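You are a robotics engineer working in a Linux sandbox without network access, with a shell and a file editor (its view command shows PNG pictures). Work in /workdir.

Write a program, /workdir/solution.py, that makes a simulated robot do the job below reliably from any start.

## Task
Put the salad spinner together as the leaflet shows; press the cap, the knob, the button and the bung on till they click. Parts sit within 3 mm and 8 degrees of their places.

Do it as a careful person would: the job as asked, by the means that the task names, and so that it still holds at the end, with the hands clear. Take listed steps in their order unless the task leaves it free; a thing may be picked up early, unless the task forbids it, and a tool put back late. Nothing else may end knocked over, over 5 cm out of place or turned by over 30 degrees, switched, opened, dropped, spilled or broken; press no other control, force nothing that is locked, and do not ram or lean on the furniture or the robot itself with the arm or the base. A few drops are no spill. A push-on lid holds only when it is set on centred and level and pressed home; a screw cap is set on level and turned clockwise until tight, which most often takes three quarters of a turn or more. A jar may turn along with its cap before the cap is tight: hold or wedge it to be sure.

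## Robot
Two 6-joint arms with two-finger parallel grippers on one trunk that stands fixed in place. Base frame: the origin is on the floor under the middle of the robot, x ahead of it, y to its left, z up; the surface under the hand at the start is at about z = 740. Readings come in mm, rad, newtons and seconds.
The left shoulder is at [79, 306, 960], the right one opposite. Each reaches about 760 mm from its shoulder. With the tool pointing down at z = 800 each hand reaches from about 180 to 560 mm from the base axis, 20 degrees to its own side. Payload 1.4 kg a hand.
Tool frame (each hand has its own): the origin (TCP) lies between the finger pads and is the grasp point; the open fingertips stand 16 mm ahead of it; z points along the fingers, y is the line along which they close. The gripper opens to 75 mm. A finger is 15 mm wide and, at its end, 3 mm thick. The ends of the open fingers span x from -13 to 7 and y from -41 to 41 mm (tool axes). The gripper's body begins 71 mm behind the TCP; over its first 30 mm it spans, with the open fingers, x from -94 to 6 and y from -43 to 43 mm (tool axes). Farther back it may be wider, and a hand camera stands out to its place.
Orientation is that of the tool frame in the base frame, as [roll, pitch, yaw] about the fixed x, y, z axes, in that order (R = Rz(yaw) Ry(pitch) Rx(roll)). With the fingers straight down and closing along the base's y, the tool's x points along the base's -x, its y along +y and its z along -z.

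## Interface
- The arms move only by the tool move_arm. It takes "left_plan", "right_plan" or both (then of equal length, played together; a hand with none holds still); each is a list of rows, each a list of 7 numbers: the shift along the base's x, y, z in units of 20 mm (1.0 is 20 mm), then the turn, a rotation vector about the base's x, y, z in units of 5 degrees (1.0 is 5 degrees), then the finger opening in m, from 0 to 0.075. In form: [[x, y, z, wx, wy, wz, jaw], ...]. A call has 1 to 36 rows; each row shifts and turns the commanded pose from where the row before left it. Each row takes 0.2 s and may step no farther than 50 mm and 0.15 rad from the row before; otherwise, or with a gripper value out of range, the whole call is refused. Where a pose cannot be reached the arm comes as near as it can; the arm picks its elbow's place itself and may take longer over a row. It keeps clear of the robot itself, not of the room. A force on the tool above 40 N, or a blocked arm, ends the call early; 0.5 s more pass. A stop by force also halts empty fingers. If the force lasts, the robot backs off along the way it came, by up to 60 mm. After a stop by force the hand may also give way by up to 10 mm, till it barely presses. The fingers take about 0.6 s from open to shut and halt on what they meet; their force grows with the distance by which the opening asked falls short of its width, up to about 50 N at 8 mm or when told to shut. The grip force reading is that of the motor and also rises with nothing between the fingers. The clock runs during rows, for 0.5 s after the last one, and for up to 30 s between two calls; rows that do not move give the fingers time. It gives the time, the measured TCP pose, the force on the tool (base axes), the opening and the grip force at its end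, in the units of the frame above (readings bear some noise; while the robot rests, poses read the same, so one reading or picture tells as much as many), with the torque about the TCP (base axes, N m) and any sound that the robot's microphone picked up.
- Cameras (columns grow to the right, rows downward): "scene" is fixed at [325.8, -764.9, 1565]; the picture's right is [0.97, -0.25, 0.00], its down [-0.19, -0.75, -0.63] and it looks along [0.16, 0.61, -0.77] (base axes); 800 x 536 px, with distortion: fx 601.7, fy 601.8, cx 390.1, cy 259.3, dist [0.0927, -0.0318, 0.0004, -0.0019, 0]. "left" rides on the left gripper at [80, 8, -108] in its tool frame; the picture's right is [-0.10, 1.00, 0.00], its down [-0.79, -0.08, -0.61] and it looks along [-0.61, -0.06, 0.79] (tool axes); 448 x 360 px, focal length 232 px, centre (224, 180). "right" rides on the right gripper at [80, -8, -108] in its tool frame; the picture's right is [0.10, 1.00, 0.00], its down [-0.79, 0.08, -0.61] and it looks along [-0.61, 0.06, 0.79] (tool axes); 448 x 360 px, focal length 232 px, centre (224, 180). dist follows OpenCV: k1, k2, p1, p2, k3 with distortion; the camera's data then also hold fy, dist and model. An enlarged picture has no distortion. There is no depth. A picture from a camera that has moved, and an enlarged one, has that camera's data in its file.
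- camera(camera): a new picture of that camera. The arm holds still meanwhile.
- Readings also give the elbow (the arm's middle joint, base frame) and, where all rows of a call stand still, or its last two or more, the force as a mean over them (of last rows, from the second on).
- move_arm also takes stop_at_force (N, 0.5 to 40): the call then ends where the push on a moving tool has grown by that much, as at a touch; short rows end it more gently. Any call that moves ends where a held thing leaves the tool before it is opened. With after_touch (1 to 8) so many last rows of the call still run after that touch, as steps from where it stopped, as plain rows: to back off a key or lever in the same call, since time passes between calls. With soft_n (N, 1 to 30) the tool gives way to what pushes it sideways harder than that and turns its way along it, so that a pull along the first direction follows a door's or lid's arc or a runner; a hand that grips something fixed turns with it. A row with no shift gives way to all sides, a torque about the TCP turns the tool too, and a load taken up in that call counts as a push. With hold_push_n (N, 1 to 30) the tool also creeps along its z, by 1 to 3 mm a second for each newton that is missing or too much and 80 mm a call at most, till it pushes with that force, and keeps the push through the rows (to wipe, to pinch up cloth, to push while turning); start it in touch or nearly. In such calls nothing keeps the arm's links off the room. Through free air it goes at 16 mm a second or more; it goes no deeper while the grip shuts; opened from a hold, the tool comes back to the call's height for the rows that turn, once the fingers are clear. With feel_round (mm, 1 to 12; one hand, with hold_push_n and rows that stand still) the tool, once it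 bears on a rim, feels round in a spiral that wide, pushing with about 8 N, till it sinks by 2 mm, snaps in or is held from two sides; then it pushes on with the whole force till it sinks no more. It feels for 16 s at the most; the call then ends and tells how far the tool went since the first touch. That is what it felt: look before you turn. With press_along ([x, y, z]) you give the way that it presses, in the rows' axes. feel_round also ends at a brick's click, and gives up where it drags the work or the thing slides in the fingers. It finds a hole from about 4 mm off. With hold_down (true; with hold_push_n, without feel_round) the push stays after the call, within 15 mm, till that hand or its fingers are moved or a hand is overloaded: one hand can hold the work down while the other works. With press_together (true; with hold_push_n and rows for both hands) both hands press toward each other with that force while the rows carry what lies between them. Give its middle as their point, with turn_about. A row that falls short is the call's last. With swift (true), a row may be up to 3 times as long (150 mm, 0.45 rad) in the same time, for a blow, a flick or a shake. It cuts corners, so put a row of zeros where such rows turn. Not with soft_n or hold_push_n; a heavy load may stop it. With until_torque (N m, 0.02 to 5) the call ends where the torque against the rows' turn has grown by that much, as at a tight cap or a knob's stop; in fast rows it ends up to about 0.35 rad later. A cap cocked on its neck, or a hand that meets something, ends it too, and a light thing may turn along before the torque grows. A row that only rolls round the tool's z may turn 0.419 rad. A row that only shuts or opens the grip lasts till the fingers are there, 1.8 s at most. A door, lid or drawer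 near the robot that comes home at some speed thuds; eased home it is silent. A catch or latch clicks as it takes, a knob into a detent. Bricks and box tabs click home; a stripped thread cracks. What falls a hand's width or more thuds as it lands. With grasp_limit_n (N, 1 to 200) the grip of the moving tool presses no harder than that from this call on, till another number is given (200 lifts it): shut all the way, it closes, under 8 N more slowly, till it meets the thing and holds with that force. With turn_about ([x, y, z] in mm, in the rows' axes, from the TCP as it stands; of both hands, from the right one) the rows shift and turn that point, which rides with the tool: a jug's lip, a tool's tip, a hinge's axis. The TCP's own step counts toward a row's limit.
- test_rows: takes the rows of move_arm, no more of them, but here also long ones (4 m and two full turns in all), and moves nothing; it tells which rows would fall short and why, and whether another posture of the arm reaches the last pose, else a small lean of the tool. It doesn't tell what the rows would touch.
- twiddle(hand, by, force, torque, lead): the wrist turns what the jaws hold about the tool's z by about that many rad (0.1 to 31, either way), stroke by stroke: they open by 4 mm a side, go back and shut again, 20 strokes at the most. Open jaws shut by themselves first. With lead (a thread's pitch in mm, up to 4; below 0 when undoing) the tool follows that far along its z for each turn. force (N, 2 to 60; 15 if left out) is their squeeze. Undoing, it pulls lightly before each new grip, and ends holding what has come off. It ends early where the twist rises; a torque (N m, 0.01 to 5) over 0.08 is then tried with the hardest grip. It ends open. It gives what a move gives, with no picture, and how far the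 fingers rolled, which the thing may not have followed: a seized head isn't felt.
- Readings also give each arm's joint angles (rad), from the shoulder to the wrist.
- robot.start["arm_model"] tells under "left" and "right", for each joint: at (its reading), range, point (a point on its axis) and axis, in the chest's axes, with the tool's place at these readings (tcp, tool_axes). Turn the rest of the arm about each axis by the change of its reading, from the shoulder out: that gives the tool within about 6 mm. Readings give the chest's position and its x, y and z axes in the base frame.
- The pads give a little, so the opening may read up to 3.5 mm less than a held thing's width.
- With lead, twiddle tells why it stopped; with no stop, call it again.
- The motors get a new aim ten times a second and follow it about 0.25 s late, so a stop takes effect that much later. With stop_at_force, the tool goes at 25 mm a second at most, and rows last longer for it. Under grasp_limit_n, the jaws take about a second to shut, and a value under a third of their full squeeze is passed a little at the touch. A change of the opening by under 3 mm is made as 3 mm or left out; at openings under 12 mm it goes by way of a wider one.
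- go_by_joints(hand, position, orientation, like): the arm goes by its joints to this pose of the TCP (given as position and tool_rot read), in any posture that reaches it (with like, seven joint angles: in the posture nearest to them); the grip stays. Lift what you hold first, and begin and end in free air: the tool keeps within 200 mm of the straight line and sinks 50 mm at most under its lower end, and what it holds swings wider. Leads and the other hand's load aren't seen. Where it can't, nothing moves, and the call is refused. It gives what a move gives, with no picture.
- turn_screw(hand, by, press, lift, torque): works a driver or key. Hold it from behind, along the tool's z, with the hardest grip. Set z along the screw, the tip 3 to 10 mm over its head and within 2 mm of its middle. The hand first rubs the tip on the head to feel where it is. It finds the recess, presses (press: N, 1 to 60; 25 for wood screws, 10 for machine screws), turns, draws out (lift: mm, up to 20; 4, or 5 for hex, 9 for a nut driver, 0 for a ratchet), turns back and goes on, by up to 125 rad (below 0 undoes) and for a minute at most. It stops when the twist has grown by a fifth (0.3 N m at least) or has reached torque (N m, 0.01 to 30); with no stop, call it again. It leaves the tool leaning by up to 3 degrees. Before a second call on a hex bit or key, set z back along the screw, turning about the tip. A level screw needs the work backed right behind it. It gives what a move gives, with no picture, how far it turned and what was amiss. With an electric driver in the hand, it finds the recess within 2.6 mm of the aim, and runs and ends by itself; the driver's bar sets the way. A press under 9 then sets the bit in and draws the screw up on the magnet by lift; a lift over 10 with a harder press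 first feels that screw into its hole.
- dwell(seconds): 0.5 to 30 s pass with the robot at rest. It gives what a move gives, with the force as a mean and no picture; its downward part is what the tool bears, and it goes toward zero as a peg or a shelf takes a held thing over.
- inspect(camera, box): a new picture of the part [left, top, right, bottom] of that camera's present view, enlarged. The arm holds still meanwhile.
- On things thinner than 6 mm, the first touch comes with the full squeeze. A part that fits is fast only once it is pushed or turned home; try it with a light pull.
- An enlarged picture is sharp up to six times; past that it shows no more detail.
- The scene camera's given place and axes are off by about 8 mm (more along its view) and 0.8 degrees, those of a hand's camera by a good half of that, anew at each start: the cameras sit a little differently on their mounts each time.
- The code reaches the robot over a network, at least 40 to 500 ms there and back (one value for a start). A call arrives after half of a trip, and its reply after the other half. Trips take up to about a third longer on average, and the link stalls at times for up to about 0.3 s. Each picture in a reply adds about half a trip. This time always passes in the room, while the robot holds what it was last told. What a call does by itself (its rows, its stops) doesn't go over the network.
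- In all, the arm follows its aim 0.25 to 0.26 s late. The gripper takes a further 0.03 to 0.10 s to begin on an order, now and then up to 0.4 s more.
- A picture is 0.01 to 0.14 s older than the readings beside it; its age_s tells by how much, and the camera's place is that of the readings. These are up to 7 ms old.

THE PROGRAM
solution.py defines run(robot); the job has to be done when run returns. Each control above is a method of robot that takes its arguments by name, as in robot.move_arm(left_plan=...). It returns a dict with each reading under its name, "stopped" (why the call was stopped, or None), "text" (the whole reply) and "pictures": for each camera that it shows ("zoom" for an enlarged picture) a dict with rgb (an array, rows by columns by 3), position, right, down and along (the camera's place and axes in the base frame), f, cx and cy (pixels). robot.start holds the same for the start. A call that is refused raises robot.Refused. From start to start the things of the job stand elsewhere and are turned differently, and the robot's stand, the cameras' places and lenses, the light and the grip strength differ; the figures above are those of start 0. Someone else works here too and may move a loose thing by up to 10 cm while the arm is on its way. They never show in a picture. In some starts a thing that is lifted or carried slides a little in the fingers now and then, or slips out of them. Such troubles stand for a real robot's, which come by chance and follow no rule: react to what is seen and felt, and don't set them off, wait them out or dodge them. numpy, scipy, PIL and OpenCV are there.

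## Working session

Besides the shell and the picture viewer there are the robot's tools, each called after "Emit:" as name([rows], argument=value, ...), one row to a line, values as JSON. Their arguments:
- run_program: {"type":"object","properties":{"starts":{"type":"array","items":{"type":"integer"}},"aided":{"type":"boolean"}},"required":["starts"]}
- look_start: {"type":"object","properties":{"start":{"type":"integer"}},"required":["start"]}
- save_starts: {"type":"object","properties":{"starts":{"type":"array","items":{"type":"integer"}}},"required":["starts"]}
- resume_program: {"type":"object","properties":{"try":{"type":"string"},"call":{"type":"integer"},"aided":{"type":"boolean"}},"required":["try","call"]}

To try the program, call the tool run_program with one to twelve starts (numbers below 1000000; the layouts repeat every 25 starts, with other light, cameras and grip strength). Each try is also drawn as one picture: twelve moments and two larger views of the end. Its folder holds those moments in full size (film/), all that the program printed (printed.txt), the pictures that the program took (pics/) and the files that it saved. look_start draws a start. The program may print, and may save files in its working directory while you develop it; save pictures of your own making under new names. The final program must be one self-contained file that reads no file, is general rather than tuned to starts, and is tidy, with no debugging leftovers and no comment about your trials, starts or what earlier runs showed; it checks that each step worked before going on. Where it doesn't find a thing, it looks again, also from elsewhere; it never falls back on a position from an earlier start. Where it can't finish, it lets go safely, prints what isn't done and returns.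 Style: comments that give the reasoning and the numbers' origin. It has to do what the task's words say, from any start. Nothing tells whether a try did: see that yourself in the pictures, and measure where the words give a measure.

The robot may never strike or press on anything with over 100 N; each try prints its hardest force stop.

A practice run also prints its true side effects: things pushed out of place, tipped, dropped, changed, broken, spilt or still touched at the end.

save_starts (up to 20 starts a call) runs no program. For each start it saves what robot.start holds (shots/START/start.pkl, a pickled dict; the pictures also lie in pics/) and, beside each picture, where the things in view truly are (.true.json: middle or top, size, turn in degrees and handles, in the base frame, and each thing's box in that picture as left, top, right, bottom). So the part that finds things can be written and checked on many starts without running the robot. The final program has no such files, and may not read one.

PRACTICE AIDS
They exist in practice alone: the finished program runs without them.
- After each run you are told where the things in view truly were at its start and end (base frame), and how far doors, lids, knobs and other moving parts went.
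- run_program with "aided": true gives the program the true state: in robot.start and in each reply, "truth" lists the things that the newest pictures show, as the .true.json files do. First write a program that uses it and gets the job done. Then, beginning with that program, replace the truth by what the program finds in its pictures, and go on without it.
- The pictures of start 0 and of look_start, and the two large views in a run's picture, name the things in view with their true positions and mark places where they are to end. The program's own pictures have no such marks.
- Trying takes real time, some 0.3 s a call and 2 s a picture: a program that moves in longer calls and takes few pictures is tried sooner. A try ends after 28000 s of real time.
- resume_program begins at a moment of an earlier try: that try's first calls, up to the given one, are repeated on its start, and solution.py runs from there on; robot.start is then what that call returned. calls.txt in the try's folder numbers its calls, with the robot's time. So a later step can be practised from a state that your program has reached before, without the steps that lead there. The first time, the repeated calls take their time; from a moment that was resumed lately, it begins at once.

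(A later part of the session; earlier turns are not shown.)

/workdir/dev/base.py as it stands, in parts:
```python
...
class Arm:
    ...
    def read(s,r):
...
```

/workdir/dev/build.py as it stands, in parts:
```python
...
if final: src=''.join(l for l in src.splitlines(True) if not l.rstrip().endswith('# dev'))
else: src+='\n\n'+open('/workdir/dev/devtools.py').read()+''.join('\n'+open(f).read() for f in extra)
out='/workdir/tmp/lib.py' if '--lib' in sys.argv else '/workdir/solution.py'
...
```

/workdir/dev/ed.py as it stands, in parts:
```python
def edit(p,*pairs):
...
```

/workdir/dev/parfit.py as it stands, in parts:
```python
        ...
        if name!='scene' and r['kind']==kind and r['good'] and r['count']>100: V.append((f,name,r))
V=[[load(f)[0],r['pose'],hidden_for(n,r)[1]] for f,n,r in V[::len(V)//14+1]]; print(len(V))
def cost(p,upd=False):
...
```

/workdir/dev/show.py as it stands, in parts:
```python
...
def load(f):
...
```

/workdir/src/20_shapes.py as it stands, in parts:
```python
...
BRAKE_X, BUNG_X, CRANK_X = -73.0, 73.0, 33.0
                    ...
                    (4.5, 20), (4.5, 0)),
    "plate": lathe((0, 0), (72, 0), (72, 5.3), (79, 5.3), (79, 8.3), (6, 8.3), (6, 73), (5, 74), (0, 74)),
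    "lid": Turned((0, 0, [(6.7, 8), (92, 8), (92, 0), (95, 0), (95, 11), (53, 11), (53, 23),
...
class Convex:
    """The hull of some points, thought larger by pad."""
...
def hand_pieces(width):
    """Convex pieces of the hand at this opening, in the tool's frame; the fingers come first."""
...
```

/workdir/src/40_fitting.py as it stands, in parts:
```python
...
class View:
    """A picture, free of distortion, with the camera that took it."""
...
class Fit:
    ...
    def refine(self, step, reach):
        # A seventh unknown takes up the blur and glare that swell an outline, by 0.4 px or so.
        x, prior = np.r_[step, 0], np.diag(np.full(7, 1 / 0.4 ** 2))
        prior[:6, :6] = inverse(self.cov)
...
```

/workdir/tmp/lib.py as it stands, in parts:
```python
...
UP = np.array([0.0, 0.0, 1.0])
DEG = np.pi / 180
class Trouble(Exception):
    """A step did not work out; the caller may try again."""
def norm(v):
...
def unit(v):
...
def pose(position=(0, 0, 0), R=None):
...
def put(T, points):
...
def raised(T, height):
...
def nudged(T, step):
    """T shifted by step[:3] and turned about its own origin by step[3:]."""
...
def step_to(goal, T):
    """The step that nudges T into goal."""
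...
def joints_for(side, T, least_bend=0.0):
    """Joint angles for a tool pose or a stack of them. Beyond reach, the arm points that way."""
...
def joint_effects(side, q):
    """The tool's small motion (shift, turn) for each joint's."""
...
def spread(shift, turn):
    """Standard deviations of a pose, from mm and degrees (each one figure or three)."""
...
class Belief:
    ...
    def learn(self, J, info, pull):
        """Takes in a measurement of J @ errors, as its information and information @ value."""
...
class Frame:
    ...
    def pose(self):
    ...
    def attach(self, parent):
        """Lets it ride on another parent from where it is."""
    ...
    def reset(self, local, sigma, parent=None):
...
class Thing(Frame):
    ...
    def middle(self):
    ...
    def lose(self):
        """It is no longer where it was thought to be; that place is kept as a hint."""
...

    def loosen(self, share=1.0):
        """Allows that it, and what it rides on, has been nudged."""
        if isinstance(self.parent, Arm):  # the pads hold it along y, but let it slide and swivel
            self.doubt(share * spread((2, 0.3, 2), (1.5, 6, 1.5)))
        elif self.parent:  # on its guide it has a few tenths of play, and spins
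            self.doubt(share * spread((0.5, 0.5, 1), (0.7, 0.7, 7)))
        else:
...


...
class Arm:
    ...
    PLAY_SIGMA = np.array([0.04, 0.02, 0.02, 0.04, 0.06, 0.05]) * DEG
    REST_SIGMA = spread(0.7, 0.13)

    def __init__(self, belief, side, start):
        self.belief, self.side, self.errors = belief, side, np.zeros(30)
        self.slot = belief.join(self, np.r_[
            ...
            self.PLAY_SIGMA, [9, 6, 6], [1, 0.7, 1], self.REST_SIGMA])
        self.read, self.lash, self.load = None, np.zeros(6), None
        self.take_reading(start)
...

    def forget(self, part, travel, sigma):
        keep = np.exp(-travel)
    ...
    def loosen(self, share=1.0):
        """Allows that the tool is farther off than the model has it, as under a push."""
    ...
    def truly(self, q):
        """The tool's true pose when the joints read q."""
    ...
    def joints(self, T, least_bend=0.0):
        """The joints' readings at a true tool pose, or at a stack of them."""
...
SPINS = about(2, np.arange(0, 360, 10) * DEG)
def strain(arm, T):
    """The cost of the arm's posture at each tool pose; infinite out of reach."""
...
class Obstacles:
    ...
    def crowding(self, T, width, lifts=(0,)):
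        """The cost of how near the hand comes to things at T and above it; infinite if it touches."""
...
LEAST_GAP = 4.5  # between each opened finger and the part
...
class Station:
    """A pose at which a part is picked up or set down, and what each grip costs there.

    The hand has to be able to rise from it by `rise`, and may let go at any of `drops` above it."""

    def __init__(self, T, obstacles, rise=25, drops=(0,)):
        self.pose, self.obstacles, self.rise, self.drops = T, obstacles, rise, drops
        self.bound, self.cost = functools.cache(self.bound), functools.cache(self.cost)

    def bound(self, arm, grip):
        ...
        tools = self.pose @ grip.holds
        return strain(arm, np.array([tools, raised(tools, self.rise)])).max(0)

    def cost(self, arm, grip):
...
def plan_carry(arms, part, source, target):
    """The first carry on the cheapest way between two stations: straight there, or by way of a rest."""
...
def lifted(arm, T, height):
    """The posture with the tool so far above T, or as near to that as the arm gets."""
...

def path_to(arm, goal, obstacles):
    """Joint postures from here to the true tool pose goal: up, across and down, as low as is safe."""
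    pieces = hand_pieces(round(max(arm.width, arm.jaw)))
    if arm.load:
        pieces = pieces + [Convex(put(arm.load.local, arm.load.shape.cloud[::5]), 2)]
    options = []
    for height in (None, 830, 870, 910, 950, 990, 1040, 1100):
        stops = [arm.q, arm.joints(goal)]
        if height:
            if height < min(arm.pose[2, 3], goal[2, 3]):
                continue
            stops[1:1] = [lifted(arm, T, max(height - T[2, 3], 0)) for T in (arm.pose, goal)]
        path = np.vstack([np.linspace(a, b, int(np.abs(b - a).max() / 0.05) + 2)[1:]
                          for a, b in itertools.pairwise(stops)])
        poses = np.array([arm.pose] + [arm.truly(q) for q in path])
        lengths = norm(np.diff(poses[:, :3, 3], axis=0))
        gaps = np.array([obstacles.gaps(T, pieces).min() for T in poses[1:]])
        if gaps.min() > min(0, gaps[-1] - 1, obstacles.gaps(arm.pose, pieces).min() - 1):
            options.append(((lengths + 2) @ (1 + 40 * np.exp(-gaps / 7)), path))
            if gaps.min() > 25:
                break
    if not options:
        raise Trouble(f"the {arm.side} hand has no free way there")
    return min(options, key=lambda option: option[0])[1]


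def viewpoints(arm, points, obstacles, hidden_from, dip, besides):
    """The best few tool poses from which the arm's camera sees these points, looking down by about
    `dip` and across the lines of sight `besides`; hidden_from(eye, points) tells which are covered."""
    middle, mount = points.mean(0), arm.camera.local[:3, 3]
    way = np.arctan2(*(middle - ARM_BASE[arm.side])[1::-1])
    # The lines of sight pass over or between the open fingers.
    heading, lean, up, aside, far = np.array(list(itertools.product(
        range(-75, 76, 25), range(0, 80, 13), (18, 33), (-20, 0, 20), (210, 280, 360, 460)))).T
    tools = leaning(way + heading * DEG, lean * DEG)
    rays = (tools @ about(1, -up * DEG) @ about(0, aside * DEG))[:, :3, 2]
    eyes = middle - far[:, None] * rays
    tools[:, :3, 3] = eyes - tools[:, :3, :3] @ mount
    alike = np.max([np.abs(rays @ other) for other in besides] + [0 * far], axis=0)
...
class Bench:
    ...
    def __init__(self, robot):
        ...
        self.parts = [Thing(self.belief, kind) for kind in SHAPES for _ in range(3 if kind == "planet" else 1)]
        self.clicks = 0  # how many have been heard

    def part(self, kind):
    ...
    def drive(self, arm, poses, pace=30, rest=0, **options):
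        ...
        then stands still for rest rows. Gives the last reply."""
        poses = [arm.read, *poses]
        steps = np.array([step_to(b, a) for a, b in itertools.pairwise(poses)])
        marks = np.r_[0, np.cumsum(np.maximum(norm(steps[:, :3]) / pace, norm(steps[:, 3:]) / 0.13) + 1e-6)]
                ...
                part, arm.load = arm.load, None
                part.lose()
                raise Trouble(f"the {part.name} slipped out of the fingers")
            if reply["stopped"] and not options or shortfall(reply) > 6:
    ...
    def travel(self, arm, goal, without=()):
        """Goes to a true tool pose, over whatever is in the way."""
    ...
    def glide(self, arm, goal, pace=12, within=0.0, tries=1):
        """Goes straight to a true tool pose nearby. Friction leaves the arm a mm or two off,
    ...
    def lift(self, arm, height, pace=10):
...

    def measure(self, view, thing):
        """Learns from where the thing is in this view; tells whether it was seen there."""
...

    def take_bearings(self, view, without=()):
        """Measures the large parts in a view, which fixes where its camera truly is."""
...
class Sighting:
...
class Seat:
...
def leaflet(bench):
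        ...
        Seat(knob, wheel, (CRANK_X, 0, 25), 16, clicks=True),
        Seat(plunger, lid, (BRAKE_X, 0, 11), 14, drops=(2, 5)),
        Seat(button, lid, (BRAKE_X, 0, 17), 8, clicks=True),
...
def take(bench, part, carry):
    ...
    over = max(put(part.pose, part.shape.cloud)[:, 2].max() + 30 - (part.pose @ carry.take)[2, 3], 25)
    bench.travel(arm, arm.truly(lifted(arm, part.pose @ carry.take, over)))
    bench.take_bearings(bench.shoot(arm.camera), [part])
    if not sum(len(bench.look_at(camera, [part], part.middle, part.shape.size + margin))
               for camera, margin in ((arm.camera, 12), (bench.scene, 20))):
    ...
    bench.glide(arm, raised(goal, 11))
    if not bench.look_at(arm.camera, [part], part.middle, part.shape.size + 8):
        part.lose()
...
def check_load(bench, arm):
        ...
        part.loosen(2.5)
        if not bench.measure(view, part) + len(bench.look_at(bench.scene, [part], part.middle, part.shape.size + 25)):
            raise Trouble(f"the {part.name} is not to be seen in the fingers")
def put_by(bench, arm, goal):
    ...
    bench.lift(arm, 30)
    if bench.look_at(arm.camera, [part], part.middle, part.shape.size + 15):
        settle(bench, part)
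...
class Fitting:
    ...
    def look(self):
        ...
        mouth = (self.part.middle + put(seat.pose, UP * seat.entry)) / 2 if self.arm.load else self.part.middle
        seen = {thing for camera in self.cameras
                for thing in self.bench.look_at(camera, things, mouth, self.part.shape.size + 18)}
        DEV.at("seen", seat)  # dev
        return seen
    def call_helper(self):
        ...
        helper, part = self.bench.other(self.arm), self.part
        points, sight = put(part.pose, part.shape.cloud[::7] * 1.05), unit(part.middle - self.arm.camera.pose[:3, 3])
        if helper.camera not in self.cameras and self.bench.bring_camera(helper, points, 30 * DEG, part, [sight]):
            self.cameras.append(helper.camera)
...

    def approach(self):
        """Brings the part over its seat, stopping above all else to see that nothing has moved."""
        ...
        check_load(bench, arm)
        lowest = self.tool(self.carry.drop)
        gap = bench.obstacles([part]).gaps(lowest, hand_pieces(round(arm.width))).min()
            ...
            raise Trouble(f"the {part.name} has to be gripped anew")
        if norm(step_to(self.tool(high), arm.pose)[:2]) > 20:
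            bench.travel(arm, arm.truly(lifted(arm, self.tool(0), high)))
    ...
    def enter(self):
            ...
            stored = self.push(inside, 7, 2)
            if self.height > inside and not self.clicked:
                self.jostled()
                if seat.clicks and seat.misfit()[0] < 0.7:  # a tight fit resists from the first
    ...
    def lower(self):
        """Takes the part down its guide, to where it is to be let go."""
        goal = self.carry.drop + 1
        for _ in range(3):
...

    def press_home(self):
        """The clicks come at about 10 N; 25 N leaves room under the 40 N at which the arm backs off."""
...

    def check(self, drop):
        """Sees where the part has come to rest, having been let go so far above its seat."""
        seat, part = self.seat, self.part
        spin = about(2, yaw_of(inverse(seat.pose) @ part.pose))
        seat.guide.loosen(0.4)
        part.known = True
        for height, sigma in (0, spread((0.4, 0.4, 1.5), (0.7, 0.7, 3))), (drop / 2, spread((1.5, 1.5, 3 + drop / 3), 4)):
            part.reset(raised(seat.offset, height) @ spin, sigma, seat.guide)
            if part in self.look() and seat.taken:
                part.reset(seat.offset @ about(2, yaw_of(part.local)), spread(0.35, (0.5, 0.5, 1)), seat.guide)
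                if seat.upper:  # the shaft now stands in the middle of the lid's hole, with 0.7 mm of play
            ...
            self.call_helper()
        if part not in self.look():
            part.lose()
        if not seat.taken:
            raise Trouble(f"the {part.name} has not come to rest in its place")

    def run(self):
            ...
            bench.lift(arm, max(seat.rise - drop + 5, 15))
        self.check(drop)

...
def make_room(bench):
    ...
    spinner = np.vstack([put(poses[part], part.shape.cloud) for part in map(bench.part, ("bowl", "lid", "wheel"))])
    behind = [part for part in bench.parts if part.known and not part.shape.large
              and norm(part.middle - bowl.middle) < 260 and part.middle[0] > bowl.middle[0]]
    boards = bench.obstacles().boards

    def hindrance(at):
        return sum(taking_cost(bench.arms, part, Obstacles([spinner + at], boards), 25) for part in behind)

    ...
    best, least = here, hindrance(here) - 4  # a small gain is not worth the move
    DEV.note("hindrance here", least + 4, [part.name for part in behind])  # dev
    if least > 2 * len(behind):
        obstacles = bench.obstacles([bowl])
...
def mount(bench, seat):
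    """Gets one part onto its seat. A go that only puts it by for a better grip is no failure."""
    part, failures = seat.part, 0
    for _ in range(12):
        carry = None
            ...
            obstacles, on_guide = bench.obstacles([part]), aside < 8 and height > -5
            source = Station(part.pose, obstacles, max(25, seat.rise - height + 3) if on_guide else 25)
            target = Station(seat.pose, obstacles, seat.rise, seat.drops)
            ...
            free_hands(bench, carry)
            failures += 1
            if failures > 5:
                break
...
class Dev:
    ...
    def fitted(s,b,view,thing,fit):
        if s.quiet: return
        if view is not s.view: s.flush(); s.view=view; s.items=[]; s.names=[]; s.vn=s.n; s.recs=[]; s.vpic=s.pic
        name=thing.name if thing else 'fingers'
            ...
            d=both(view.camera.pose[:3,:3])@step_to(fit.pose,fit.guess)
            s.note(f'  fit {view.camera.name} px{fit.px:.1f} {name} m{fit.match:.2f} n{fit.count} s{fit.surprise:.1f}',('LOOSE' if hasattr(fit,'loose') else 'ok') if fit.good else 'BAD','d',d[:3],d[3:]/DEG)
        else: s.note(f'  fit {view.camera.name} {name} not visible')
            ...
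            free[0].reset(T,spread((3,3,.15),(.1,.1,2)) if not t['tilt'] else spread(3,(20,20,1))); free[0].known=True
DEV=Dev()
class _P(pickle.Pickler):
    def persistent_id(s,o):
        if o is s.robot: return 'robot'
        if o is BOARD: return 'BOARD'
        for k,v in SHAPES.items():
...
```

```bash
cd /workdir; sed -n 90,215p src/70_finding.py
```

```text
    return (MAP[peaks] + UP * height)[np.argsort(-score[peaks])]


def attitudes(kind):
    """The ways a part may be turned: a large one stands upright, a small one may lie any way."""
    if SHAPES[kind].large:
        return SPINS[:None if kind in LEAFLET_YAW else 1, :3, :3]
    n = np.arange(150) + 0.5  # evenly over the sphere, some 16 degrees apart
    z, turn = 1 - n / 75, n * np.pi * (3 - np.sqrt(5))
    axes = np.c_[np.sqrt(1 - z * z) * np.cos(turn), np.sqrt(1 - z * z) * np.sin(turn), z]
    return np.array([towards(axis) for axis in [UP, *axes[axes[:, 2] > (-0.1 if kind in REVERSIBLE else -2)]]])


def best_spins(view, shape, T):
    """The three turns of T about its axis that lay the shape's edges on most contrast."""
    def contrast(T):
        M = inverse(view.camera.pose) @ T
        points = put(M, shape.edges(inverse(M)[:3, 3], 3)[0])
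        u = np.int32(view.pixels(points[view.shows(points)]) + 0.5)
        return view.contrast[u[:, 1], u[:, 0]].sum() / len(points)
    return sorted(T @ SPINS, key=contrast)[:-4:-1]


class Sighting:
    """The likeliest pose of a part of this kind near a clue, and its score."""

    def __init__(self, bench, view, kind, point):
        self.view, self.kind, self.shape, self.score, self.pose = view, kind, SHAPES[kind], 0.0, None
        self.eye, self.back = view.camera.pose, inverse(view.camera.pose)
        centre = put(self.back, point)
        if not view.shows(centre):
            return
        # The outlines are compared on a small canvas, with 20 pixels to the part's size.
        self.scale, self.origin = 20 / self.shape.size * centre[2] / view.f, view.pixels(centre)
        free, colour = unexplained(bench, view, COLOURS[kind]), colours_in(view)[COLOURS[kind]]
        warp = np.c_[np.eye(2) * self.scale, 56 - self.origin * self.scale]
        self.free, self.colour = (cv2.warpAffine(cv2.GaussianBlur(image, (0, 0), 0.4 / self.scale), warp, (113, 113))
                                  for image in (free, free * colour))
        # The part's middle is on the line of sight, where that passes half its height above the ground.
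        line = self.behind(self.origin, np.arange(900, TABLE_Z, -1.0))
        ground = bench.obstacles(bench.parts).floor(line) if self.shape.large else bench.ground(line)
        self.ground = TABLE_Z if kind == "bowl" else ground[np.argmax(line[:, 2] - self.shape.middle[2] <= ground)]
        hidden, guesses = bench.cover(view.camera), []
        for R in attitudes(kind):
            overlap, shift = self.overlap(self.resting(R, self.origin), 20)
            guesses.append((overlap, len(guesses), self.resting(R, self.origin + shift / self.scale)))
        if self.shape.large:
            tried = [T for _, _, T in guesses]
            if kind in LEAFLET_YAW:  # only the edges tell the yaw
                rough = Fit(view, self.shape, self.back @ tried[0], self.doubt(3), nothing_hidden)
                tried = best_spins(view, self.shape, self.eye @ rough.pose)
        else:
            tried = [guesses[0][2]]
            for overlap, _, T in sorted(guesses, reverse=True):
                if overlap > max(0.4, max(guesses)[0] - 0.2) and len(tried) < 8 and all(
                        T[:3, 2] @ other[:3, 2] < np.cos(24 * DEG) for other in tried[1:]):
                    tried.append(T)
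        if max(guesses)[0] < 0.4:
            return
        for T in tried:
            level = tilt_of(T) < 2 * DEG and not self.shape.large
            fit = Fit(view, self.shape, self.back @ T, self.doubt(0.7 if level else 3 if self.shape.large else 10),
                      lambda points: hidden(self.eye[:3, 3], put(self.eye, points)), starts=1)
            T = self.eye @ fit.pose
            # Most parts stand upright, so that reading wins a near tie.
            score = fit.match * (fit.count >= 14) + self.overlap(T, 1)[0] + 0.05 * level + 0.03 * T[2, 2]
            DEV.hyp(kind, T, fit, score)  # dev
            if score > self.score:
                self.score, self.pose = score, T

    def doubt(self, tilt):
        """The covariance of a guess, in the camera's axes."""
        return (A := both(self.back[:3, :3]) @ lever(-self.shape.middle)) @ np.diag(
            spread((0.2 * self.shape.size,) * 2 + (5,), (tilt, tilt, max(tilt, 5))) ** 2) @ A.T

    def behind(self, pixel, heights):
        """The points at these heights on the pixel's line of sight."""
        ray = self.eye[:3, :3] @ np.r_[(pixel - self.view.centre) / self.view.f, 1]
        return self.eye[:3, 3] + np.multiply.outer(heights - self.eye[2, 3], ray / ray[2])

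    def resting(self, R, pixel):
        """The pose in this attitude that rests on the ground with its middle behind the pixel."""
        low = ((self.shape.cloud - self.shape.middle) @ R[2]).min()
        return pose(self.behind(pixel, self.ground - low) - R @ self.shape.middle, R)

    def overlap(self, T, slack):
        """How well the outline at T covers the colour and no more, at its best shift."""
        inside = np.zeros((113 - 2 * slack,) * 2, np.uint8)
        for hull in self.shape.hulls:
            paint(inside, (self.view.pixels(put(self.back @ T, hull)) - self.origin) * self.scale + 56 - slack)
        rim = cv2.dilate(inside, cv2.getStructuringElement(cv2.MORPH_ELLIPSE, (13, 13))) - inside
        covered, seen, spilt = (cv2.matchTemplate(image, np.float32(mask), cv2.TM_CCORR) for image, mask in
                                ((self.colour, inside), (self.free, inside), (self.colour, rim)))
        share = covered / (np.maximum(seen, 0.7 * inside.sum()) + spilt + 1)
        _, best, _, at = cv2.minMaxLoc(share)
        return best, np.array(at) - slack


def settle(bench, part):
    """Learns from the part's lying on something: how high it is, and whether it stands level."""
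    T, J = part.frame()
    points = put(T, part.shape.cloud)
    lowest = points[points[:, 2].argmin()]
    foot = (points[points[:, 2] < lowest[2] + 4][::3, None] + 3 * SPINS[::9, :3, 0]).reshape(-1, 3)
    if part.shape.large:
        under = bench.obstacles(bench.parts).floor(foot) if part.kind != "bowl" else np.array([TABLE_Z])
    else:
        under = bench.ground(foot)
    flat = np.ptp(under) < 0.5
    # Across an edge a part may stand tilted; if it looks level all the same, it is on the upper
    # or the lower side, whichever has most of its foot.
    if tilt_of(T) < (10 if flat else 3.5) * DEG:
        miss = np.r_[0, 0, np.median(under) - T[2, 3], np.cross(T[:3, 2], UP)]
        sure = flat or part.shape.large and np.mean(under == under.max()) > 0.7
        sigma = spread((np.inf, np.inf, 0.3 if sure else 3.5), (0.15, 0.15, np.inf) if sure else (1.5, 1.5, np.inf))
    else:
        J = lever(lowest - T[:3, 3]) @ J
        miss = np.r_[0, 0, under.mean() - lowest[2], 0, 0, 0]
        sigma = spread((np.inf, np.inf, 1 + np.ptp(under) / 2), np.inf)
        part.doubt(spread(1, 2 if part.shape.large else 4))  # one view may mistake a tilt
    bench.belief.learn(J, np.diag(sigma ** -2), miss / sigma ** 2)


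def spot(bench, view, parts):
    """Looks for these parts in a view, and takes an enlarged picture of each clue."""
    for kind in COLOURS:
```

```bash
cd /workdir; sed -n 213,259p src/70_finding.py; sed -i 's/^M={/M={"collar":(lambda p:lathe((p[0],0),(p[1]-p[3],0),(p[1],p[3]),(p[1],p[2]-p[3]),(p[1]-p[3],p[2]),(p[0],p[2]),(p[0],0)),[6.5,11,9,.05],[.1,0,.15,.2]),\n"cap":(lambda p:lathe((0,9),(6.4,9),(6.4,0),(12,0),(12,p[0]),(.93*12,p[0]+p[1]),(.78*12,p[0]+p[2]),(.45*12,p[0]+p[3]),(0,p[0]+p[4])),[12,1.1,1.9,2.7,3],[.2,.15,.15,.15,.15]),\n"button":(lambda p:lathe((0,17),(11.4,17),(11.4,0),(15,0),(15,p[0]),(.93*15,p[0]+p[1]),(.78*15,p[0]+p[2]),(.45*15,p[0]+p[3]),(0,p[0]+p[4])),[20,1.1,1.9,2.7,3],[.2,.15,.15,.15,.15]),\n"bung":(lambda p:lathe((0,0),(p[0]-p[1],0),(p[0],p[1]),(p[0],p[2]),(14.5,p[2]),(14.5,p[3]),(p[4],p[3]),(p[4],p[5]-p[6]),(p[4]-p[6],p[5]),(0,p[5])),[10.5,1.2,6,9,6.5,23,1],[.1,.2,.2,.2,.1,.2,.2]),\n/' dev/parfit.py; sed -i 's/len(V)\/\/14+1/len(V)\/\/10+1/' dev/parfit.py; (for k in sun planet collar plunger; do python3 dev/parfit.py $k | tail -1; done) & (for k in cap button bung; do python3 dev/parfit.py $k | tail -1; done); wait
```

```text
def spot(bench, view, parts):
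    """Looks for these parts in a view, and takes an enlarged picture of each clue."""
    for kind in COLOURS:
        if not any(part.kind == kind and not part.known for part in parts):
            continue
        for point in clues(bench, view, kind)[:6]:
            large = SHAPES[kind].large
            # Parts of one colour are told apart by their shapes.
            rivals = {part.kind: part for part in parts if not part.known and part.shape.large == large
                      and (COLOURS[part.kind] == COLOURS[kind] or {COLOURS[part.kind], COLOURS[kind]} <= set(DULL))}
            if kind not in rivals:
                break
            close = bench.shoot(view.camera, point, SHAPES[kind].size + 25)
            best = max((Sighting(bench, close, rival, point) for rival in rivals), key=lambda sighting: sighting.score)
            DEV.sighted(bench, close, kind, point, best)  # dev
            if best.score > (SURE_LARGE if large else SURE_SMALL):
                part = rivals[best.kind]
                part.reset(best.pose, spread(30, 8))
                part.known = bench.measure(close, part)
                if part.known and (part.kind == "bowl" or bench.boards[0].known):
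                    settle(bench, part)


def board_slopes(bench, view):
    """How the wood gets paler along x and along y of the map; last, where the view shows that."""
    free = unexplained(bench, view, "white") * colours_in(view)["wood"]
    shade = cv2.GaussianBlur(mapped(view, colours_in(view)["board"], BOARD_Z), (0, 0), 1.2)
    valid = cv2.erode(mapped(view, free, BOARD_Z), np.ones((3, 3)))
    return np.array([np.tanh(cv2.Sobel(shade, -1, i, 1 - i) / 0.25) * valid for i in (0, 1)] + [valid])


def find_boards(bench, slopes):
    """One board lies to either side of the bowl; each is paler than the table along its four edges."""
    offsets = MAP - bench.part("bowl").pose[:3, 3]
    for board, side in zip(bench.boards, (1, -1)):
        options = []
        for turn in about(2, np.arange(-8, 9, 1.0) * DEG):
            shape = np.zeros((241, 241), np.uint8)
            paint(shape, put(turn, np.array(BOARD.lines)[:, 0])[:, 1::-1] / CELL + 120)
            score = sum(cv2.filter2D(slopes[i] / (slopes[2] + 0.5), -1, cv2.Sobel(np.float32(shape), -1, i, 1 - i) / 8,
                                     borderType=cv2.BORDER_CONSTANT) for i in (0, 1))
            # The bowl stands on the table, so the board begins beyond its foot.
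            score[(side * offsets[..., 1] < BOARD_HALF[1] + 55) | (norm(offsets[..., :2]) > 480)] = 0
            options.append((score.max(), len(options), pose(MAP.reshape(-1, 3)[score.argmax()] + UP * BOARD_Z) @ turn))
        DEV.note("board", max(options)[0] * CELL / (4 * BOARD_HALF.sum()), max(options)[2][:3, 3])  # dev
        board.reset(max(options)[2], spread((3, 3, 0.1), (0.05, 0.05, 0.8)))
        board.known = True
sun 0.173 [ 6.5  11.65 10.    9.4 ]
cap 0.256 [12.    0.65  2.05  2.55  3.  ]
planet 0.184 [ 3.5  16.4  10.    7.04]
button 0.114 [20.   0.8  2.2  2.7  2.7]
collar 0.099 [ 6.5  11.    9.   -0.35]
plunger 0.412 [ 0.95 23.4   1.1 ]
bung 0.252 [10.5  1.2  6.   9.   6.5 23.   1. ]
```

```bash
cd /workdir; python3 - <<'E'
exec(open('/workdir/dev/ed.py').read())
edit('20_shapes.py',('(6, 8.3), (6, 73), (5, 74), (0, 74))','(5.95, 8.3), (5.95, 73.1), (5, 74.3), (0, 74.3))'))
edit('40_fitting.py',('''by 0.4 px or so.
        x, prior = np.r_[step, 0], np.diag(np.full(7, 1 / 0.4 ** 2))''','''by half a pixel or so.
        x, prior = np.r_[step, 0], np.diag(np.full(7, 1 / 0.55 ** 2))'''))
edit('30_belief.py',
('''    def loosen(self, share=1.0):
        """Allows that it, and what it rides on, has been nudged."""''','''    def loosen(self, share=1.0, alone=False):
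        """Allows that it has been nudged, alone or with what it rides on."""'''),
('''        if self.parent:
            self.parent.loosen(share)''','''        if self.parent and not alone:
            self.parent.loosen(share)'''),
('''    REST_SIGMA = spread(0.7, 0.13)
''','''    REST_SIGMA = spread(0.7, 0.13)
    # Friction keeps each joint so far behind its aim, as the readings after small steps show.
    LAG = np.array([1.2, 4.8, 3.3, 11, 8.6, 12]) / 1000
'''),
('self.read, self.lash, self.load = None, np.zeros(6), None','self.read, self.lash, self.lag, self.load = None, np.zeros(6), np.zeros(6), None'),
('''    def forget(self, part, travel, sigma):''','''    def aims(self, poses):
        """The poses to ask for, so that the tool reads these: before a joint turns back, its aim
        has to cross the lag to the other side."""
        aims, last, q, extra = [], self.read, self.q, np.zeros(6)
        for T in poses:
            turn = joints_for(self.side, T) - q
            slack = np.where(np.abs(turn) > 0.001, np.sign(turn) * self.LAG - self.lag, 0)
            self.lag, extra = np.clip(self.lag + slack + turn, -self.LAG, self.LAG), extra + slack
            aims += [nudged(end, joint_effects(self.side, at) @ extra) for end, at in ((last, q), (T, q + turn))]
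            last, q = T, q + turn
        return aims

    def forget(self, part, travel, sigma):'''))
edit('60_bench.py',
('        poses = [arm.read, *poses]\n','        poses = [arm.read, *arm.aims(poses)]\n'),
('        self.clicks = 0  # how many have been heard\n','        self.clicks = self.upsets = 0  # how many have been heard, and how often a thing was not where it should be\n'),
(('    def measure(self, view, thing):','    def take_bearings'),'''    def measure(self, view, thing, firm=False):
        """Learns from where the thing is in this view; tells whether it was seen there."""
        fit, before = self.fit(view, thing), self.belief.cov.copy()
        # Perhaps it has been nudged, alone or with all else: that is believed if it explains the picture better.
        for alone in (True, False)[not thing.parent:]:
            if firm or fit.count < 20 or fit.match > 0.7 and fit.surprise < 10:
                break
            kept, self.belief.cov = self.belief.cov, before.copy()
            thing.loosen(alone=alone)
            if view.camera.parent and not alone:
                view.camera.parent.loosen()
            again = self.fit(view, thing, thorough=not alone)
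            if again.good and again.match - fit.match > 0.07 - 0.004 * (fit.surprise - again.surprise):
                again.loose = f"LOOSE{'' if alone else 'ALL'}(m{fit.match:.2f} s{fit.surprise:.0f})"  # dev
                fit = again
                self.upsets += 1
            else:
                self.belief.cov = kept
        DEV.fitted(self, view, thing, fit)  # dev
        if fit.good:
            self.belief.learn(fit.J, fit.info, fit.pull)
        return fit.good

    def look_at(self, cameras, things, point, radius):
        """Measures these things in an enlarged picture from each camera; gives those that were seen."""
        upsets, views = self.upsets, [self.shoot(camera, point, radius) for camera in cameras]
        pairs = list(itertools.product(views, things))
        seen = {thing for view, thing in pairs if self.measure(view, thing)}
        if self.upsets > upsets and len(pairs) > 1:  # what was learnt before the upset has been doubted with it
            seen |= {thing for view, thing in pairs if self.measure(view, thing, firm=True)}
        return seen

'''))
edit('50_planning.py',
('''    The hand has to be able to rise from it by `rise`, and may let go at any of `drops` above it."""

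    def __init__(self, T, obstacles, rise=25, drops=(0,)):
        self.pose, self.obstacles, self.rise, self.drops = T, obstacles, rise, drops
''','''    The hand has to be able to rise from it by `rise`, and may let go at any of `drops` above it.
    Grips that are like those of the `failed` carries cost more."""

    def __init__(self, T, obstacles, rise=25, drops=(0,), failed=()):
        self.pose, self.obstacles, self.rise, self.drops, self.failed = T, obstacles, rise, drops, failed
'''),
('''        return strain(arm, np.array([tools, raised(tools, self.rise)])).max(0)
''','''        alike = sum((tools * (carry.source.pose @ carry.take))[:, :3, :3].sum((1, 2)) > 1 + 2 * np.cos(25 * DEG)
                    for carry in self.failed if carry.arm is arm)
        return strain(arm, np.array([tools, raised(tools, self.rise)])).max(0) + 2 * alike
'''),
(('def path_to(arm, goal, obstacles):','def viewpoints'),'''def path_to(arm, goal, obstacles):
    """Joint postures from here to the true tool pose goal: up, across and down, as low as is safe."""
    pieces = hand_pieces(round(max(arm.width, arm.jaw)))
    if arm.load:
        pieces = pieces + [Convex(put(arm.load.local, arm.load.shape.cloud[::5]), 2)]

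    def gap(T):
        return obstacles.gaps(T, pieces).min()

    def beside(T):
        """A pose near T from which the hand can rise freely, in case something overhangs it."""
        def room(T):
            return min(gap(arm.truly(lifted(arm, T, z))) for z in range(0, 130, 25))
        shifts = [0 * UP, *(far * way for far in (15, 30, 55) for way in SPINS[::4, :3, 0])]
        return pose(max(shifts, key=lambda shift: min(room(pose(shift) @ T), 12) - norm(shift) / 15)) @ T

    options, least = [], min(0, gap(arm.pose) - 1)
    for sidestep in False, True:
        if max((gap for _, gap, _ in options), default=-np.inf) > min(6, gap(arm.pose) - 1, gap(goal) - 1):
            break
        ends = [beside(T) if sidestep else T for T in (arm.pose, goal)]
        lowest = min(arm.pose[2, 3], goal[2, 3])
        for height in [0] + [z for z in (830, 870, 910, 950, 990, 1040, 1100) if z > lowest]:
            first, last = ([lifted(arm, T, z) for z in (0, height - T[2, 3])[not sidestep:] if z >= 0] for T in ends)
            path = np.vstack([np.linspace(a, b, int(np.abs(b - a).max() / 0.05) + 2)[1:]
                              for a, b in itertools.pairwise([arm.q, *first, *last[::-1], arm.joints(goal)])])
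            poses = np.array([arm.pose] + [arm.truly(q) for q in path])
            lengths, gaps = norm(np.diff(poses[:, :3, 3], axis=0)), np.array([gap(T) for T in poses[1:]])
            if gaps.min() > least:
                options.append(((lengths + 2) @ (1 + 40 * np.exp(-gaps / 7)), gaps.min(), path))
                if gaps.min() > 25:
                    break
    if not options:
        raise Trouble(f"the {arm.side} hand has no free way there")
    return min(options, key=lambda option: option[0])[2]


'''))
edit('80_handling.py',
('''    bench.travel(arm, arm.truly(lifted(arm, part.pose @ carry.take, over)))
''','''    over = min(np.linspace(over, 25, 4), key=lambda height: carry.source.obstacles.crowding(
        part.pose @ carry.take, arm.jaw, [height]) - 0.05 * height)
    bench.travel(arm, arm.truly(lifted(arm, part.pose @ carry.take, over)))
'''),
(('    if not sum(len(bench.look_at(camera, [part]','        part.lose()\n        raise Trouble(f"the {part.name} is not where'),'    if not bench.look_at([arm.camera, bench.scene], [part], part.middle, part.shape.size + 14):\n'),
('bench.look_at(arm.camera, [part], part.middle, part.shape.size + 8)','bench.look_at([arm.camera], [part], part.middle, part.shape.size + 8)'),
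('len(bench.look_at(bench.scene, [part], part.middle, part.shape.size + 25))','len(bench.look_at([bench.scene], [part], part.middle, part.shape.size + 25))'),
('bench.look_at(arm.camera, [part], part.middle, part.shape.size + 15)','bench.look_at([arm.camera], [part], part.middle, part.shape.size + 15)'),
('''        seen = {thing for camera in self.cameras
                for thing in self.bench.look_at(camera, things, mouth, self.part.shape.size + 18)}
''','''        seen = self.bench.look_at(self.cameras, things, mouth, self.part.shape.size + 18)
'''),
('''        points, sight = put(part.pose, part.shape.cloud[::7] * 1.05), unit(part.middle - self.arm.camera.pose[:3, 3])
''','''        sight, points = unit(part.middle - self.arm.camera.pose[:3, 3]), part.shape.cloud[::7] * 1.05
        points = put(part.pose, np.r_[points, points[points[:, 2] < 5] - 4 * UP])  # its foot matters most
'''),
(('        lowest = self.tool(self.carry.drop)','        if norm(step_to(self.tool(high)'),'''        self.let_go_height()
'''),
('''    def approach(self):''','''    def let_go_height(self):
        """The least height at which the hand is clear of the work, as the part now sits in it."""
        obstacles, width = self.bench.obstacles([self.part]), self.carry.grip.width
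        for height in np.arange(self.seat.drops[0], self.seat.drops[-1] + 2.5):
            tool = self.tool(height)
            if np.isfinite(strain(self.arm, tool)) and all(
                    obstacles.gaps(tool, hand_pieces(round(opening))).min() > (0.5 if height < self.seat.drops[-1] else -0.5)
                    for opening in (width, width + 2 * LEAST_GAP - 1)):
                return max(height, self.carry.drop)
        raise Trouble(f"the {self.part.name} has to be gripped anew")

    def approach(self):'''),
('''            if self.height > inside and not self.clicked:
''','''            if (self.height > inside or seat.misfit()[0] > 1.5) and not self.clicked:
'''),
(('        goal = self.carry.drop + 1','    def press_home'),'''        goal = self.let_go_height() + 1
        for attempt in range(3):
            if attempt:  # it has caught on something
                DEV.note("CAUGHT")  # dev
                self.steer(min(self.height + 6, self.seat.entry + 2))
                self.steer(self.height)
            self.push(goal, 7, 7)
            if self.height < goal and self.arm.force[2] < 4.5:
                return
            self.ease()
            self.jostled()
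            if self.height < goal + 1:
                return
        if self.height > self.seat.entry - 5:
            raise Trouble(f"the {self.part.name} does not go down to its place")

'''),
(('    def check(self, drop):','        seat, part = self.seat, self.part\n        spin'),'''    def press_on_top(self):
        """Presses a part that stands on its place, but has not clicked, with the shut fingertips."""
        bench, arm, part = self.bench, self.arm, self.part
        bench.lift(arm, 15)
        bench.set_jaw(arm, 0)
        corners = put(arm.pose, hand_pieces(0)[0].corners)
        tip = corners[corners[:, 2] < corners[:, 2].min() + 2].mean(0)
        goal = pose(put(part.pose, UP * part.shape.height) - tip) @ arm.pose
        bench.glide(arm, raised(goal, 8))
        bench.glide(arm, raised(goal, 1), 4, within=1.0, tries=3)
        part.attach(arm)  # it goes down with the fingers
        try:
            self.press_home()
        finally:
            part.attach(self.seat.guide)
        bench.lift(arm, 25)
        bench.set_jaw(arm, 40)

    def check(self, drop):
        """Sees where the part has come to rest, having been let go so far above its seat."""
'''),
('''        for height, sigma in (0, spread((0.4, 0.4, 1.5), (0.7, 0.7, 3))), (drop / 2, spread((1.5, 1.5, 3 + drop / 3), 4)):
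            part.reset(raised(seat.offset, height) @ spin, sigma, seat.guide)
            if part in self.look() and seat.taken:
''','''        # It sits on its seat, or has stuck on the way down, or hangs askew.
        for height, aside, up, slant in (0, 0.4, 1.5, 0.7), (drop / 2, 1.5, 3 + drop / 3, 4), (drop, 3, 4, 15):
            part.reset(raised(seat.offset, height) @ spin, spread((aside, aside, up), (slant, slant, 3)), seat.guide)
            seen = part in self.look()
            if seen and seat.taken:
'''),
('''        if part not in self.look():
            part.lose()
        if not seat.taken:
            raise Trouble(f"the {part.name} has not come to rest in its place")
''','''        if not seen:
            part.lose()
        raise Trouble(f"the {part.name} has not come to rest in its place")
'''),
('''        self.check(drop)''','''        if seat.clicks and not seat.clicked and self.part in self.look() and seat.misfit()[0] < 2.5:
            self.press_on_top()
        self.check(drop)
        if seat.clicks and not seat.clicked:
            print(f"The {self.part.name} is pressed home, but no click was heard.")'''),
('13.5','13.5') if False else ('Seat(plunger, lid, (BRAKE_X, 0, 11), 14, drops=(2, 5))','Seat(plunger, lid, (BRAKE_X, 0, 11), 14, drops=(2, 5))'))
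edit('90_job.py',
('''    behind = [part for part in bench.parts if part.known and not part.shape.large
              and norm(part.middle - bowl.middle) < 260 and part.middle[0] > bowl.middle[0]]
''','''    near = [part for part in bench.parts if part.known and not part.shape.large and norm(part.middle - bowl.middle) < 260]
'''),
('25) for part in behind)','25) for part in near)'),
('[part.name for part in behind]','[part.name for part in near]'),
('least > 2 * len(behind)','least > len(near)'),
('''    part, failures = seat.part, 0
''','''    part, failures, failed = seat.part, 0, []
'''),
('if on_guide else 25)','if on_guide else 25, failed=failed)'),
('''            failures += 1
            if failures > 5''','''            failures, failed = failures + 1, failed + [carry] * bool(carry)
            if failures > 5'''))
s=open('/workdir/dev/devtools.py').read()
s=s.replace("('LOOSE' if hasattr(fit,'loose') else 'ok')","getattr(fit,'loose','ok')")
s=s.replace("if view is not s.view: s.flush(); s.view=view; s.items=[]; s.names=[]; s.vn=s.n; s.recs=[]; s.vpic=s.pic","if view is not s.view: s.flush(); s.view=view; s.items=[]; s.names=[]; s.vn=getattr(view,'n',s.n); s.recs=[]; s.vpic=getattr(view,'pic',None) or s.pic")
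s=s.replace("DEV=Dev()\n","DEV=Dev()\n_vi=View.__init__\ndef _view_init(v,camera,picture): _vi(v,camera,picture); v.n=DEV.n; v.pic=picture\nView.__init__=_view_init\n")
open('/workdir/dev/devtools.py','w').write(s)
E
grep -n "look_at(" src/*.py | cut -c1-150; python3 dev/build.py --lib; cat > dev/pathtest.py <<'E'
import time
exec(open('/workdir/tmp/lib.py').read())
DEV.quiet=True
b,_=restore(object(),'021_start76/ck/0500_planet.pkl')
for a in b.arms: a.lag=np.zeros(6)
seat=leaflet(b)[5]; part=seat.part; print(part.middle); obstacles=b.obstacles([part])
t=time.time(); c=plan_carry(b.arms,part,Station(part.pose,obstacles),Station(seat.pose,obstacles,seat.rise,seat.drops)); arm=c.arm; print(arm.side,c.cost,time.time()-t)
arm.jaw=23
for h in(25,35,45,60,80): print(h,obstacles.gaps(raised(part.pose@c.take,h),hand_pieces(23))[0])
t=time.time(); p=path_to(arm,arm.truly(lifted(arm,part.pose@c.take,25)),b.obstacles()); print(time.time()-t,len(p))
for q in p[::3]: print(arm.truly(q)[:3,3].round(),b.obstacles().gaps(arm.truly(q),hand_pieces(23)).min().round(1),end='; ')
t=time.time(); c=plan_carry(b.arms,part,Station(part.pose,obstacles,failed=[c]),Station(seat.pose,obstacles,seat.rise,seat.drops)); print(c.arm.side,c.cost,time.time()-t)
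b,_=restore(object(),'021_start76/ck/0115_room.pkl'); DEV.note=print; t=time.time(); print(make_room(b),time.time()-t)
E
python3 dev/pathtest.py
```

```text
src/60_bench.py:219:    def look_at(self, cameras, things, point, radius):
src/80_handling.py:74:    if not bench.look_at([arm.camera, bench.scene], [part], part.middle, part.shape.size + 14):
src/80_handling.py:81:    if not bench.look_at([arm.camera], [part], part.middle, part.shape.size + 8):
src/80_handling.py:113:        if not bench.measure(view, part) + len(bench.look_at([bench.scene], [part], part.middle, part.shape.size + 25)):
src/80_handling.py:136:    if bench.look_at([arm.camera], [part], part.middle, part.shape.size + 15):
src/80_handling.py:166:        seen = self.bench.look_at(self.cameras, things, mouth, self.part.shape.size + 18)
/workdir/tmp/lib.py 2378 lines
[424.26 -88.6  757.4 ]
right 5.387315556190922 4.9111433029174805
25 [ 2.92  7.35  8.95 11.86 21.61 40.   40.   40.  ]
35 [ 1.36  3.17  7.39  9.45 30.7  40.   40.   40.  ]
45 [ 1.33 -0.25  6.42  6.46 39.78 40.   40.   40.  ]
60 [-2.4   1.8   1.36  4.99 40.   40.   40.   40.  ]
80 [ 0.1  15.78  1.46 20.7  40.   40.   40.   40.  ]
1.9098622798919678 47
[485.   6. 899.] 12.8; [493.   7. 919.] 40.0; [492.   6. 950.] 40.0; [485. -10. 944.] 40.0; [477. -26. 940.] 40.0; [467. -41. 938.] 40.0; [457. -55. 938.] 40.0; [447. -68. 939.] 40.0; [436. -82. 941.] 40.0; [426. -95. 944.] 40.0; [ 416. -108.  948.] 40.0; [ 412. -116.  936.] 40.0; [ 417. -115.  894.] 40.0; [ 417. -115.  852.] 9.7; [ 412. -116.  812.] 25.1; [420. -99. 800.] 9.5; right 7.387315556190922 4.698982000350952
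hindrance here 28.08078560967878 ['sun', 'planet', 'planet', 'planet', 'knob', 'cap', 'plunger']
hindrance [453.83   2.63 740.  ] 8.860353454397005
hindrance [453.83  47.63 740.  ] 4.6091876429209915
hindrance [453.83  77.63 740.  ] 5.020795690713278
hindrance [408.83  17.63 740.  ] 6.338275122832767
hindrance [408.83  47.63 740.  ] 5.074097319684021
hindrance [408.83  77.63 740.  ] 4.995672422161682
[[  1.     0.     0.   453.83]
 [  0.     1.     0.    47.63]
 [  0.     0.     1.   740.  ]
 [  0.     0.     0.     1.  ]] 24.1380774974823
```

```bash
cd /workdir; python3 dev/build.py
```

```text
/workdir/solution.py 2378 lines
```

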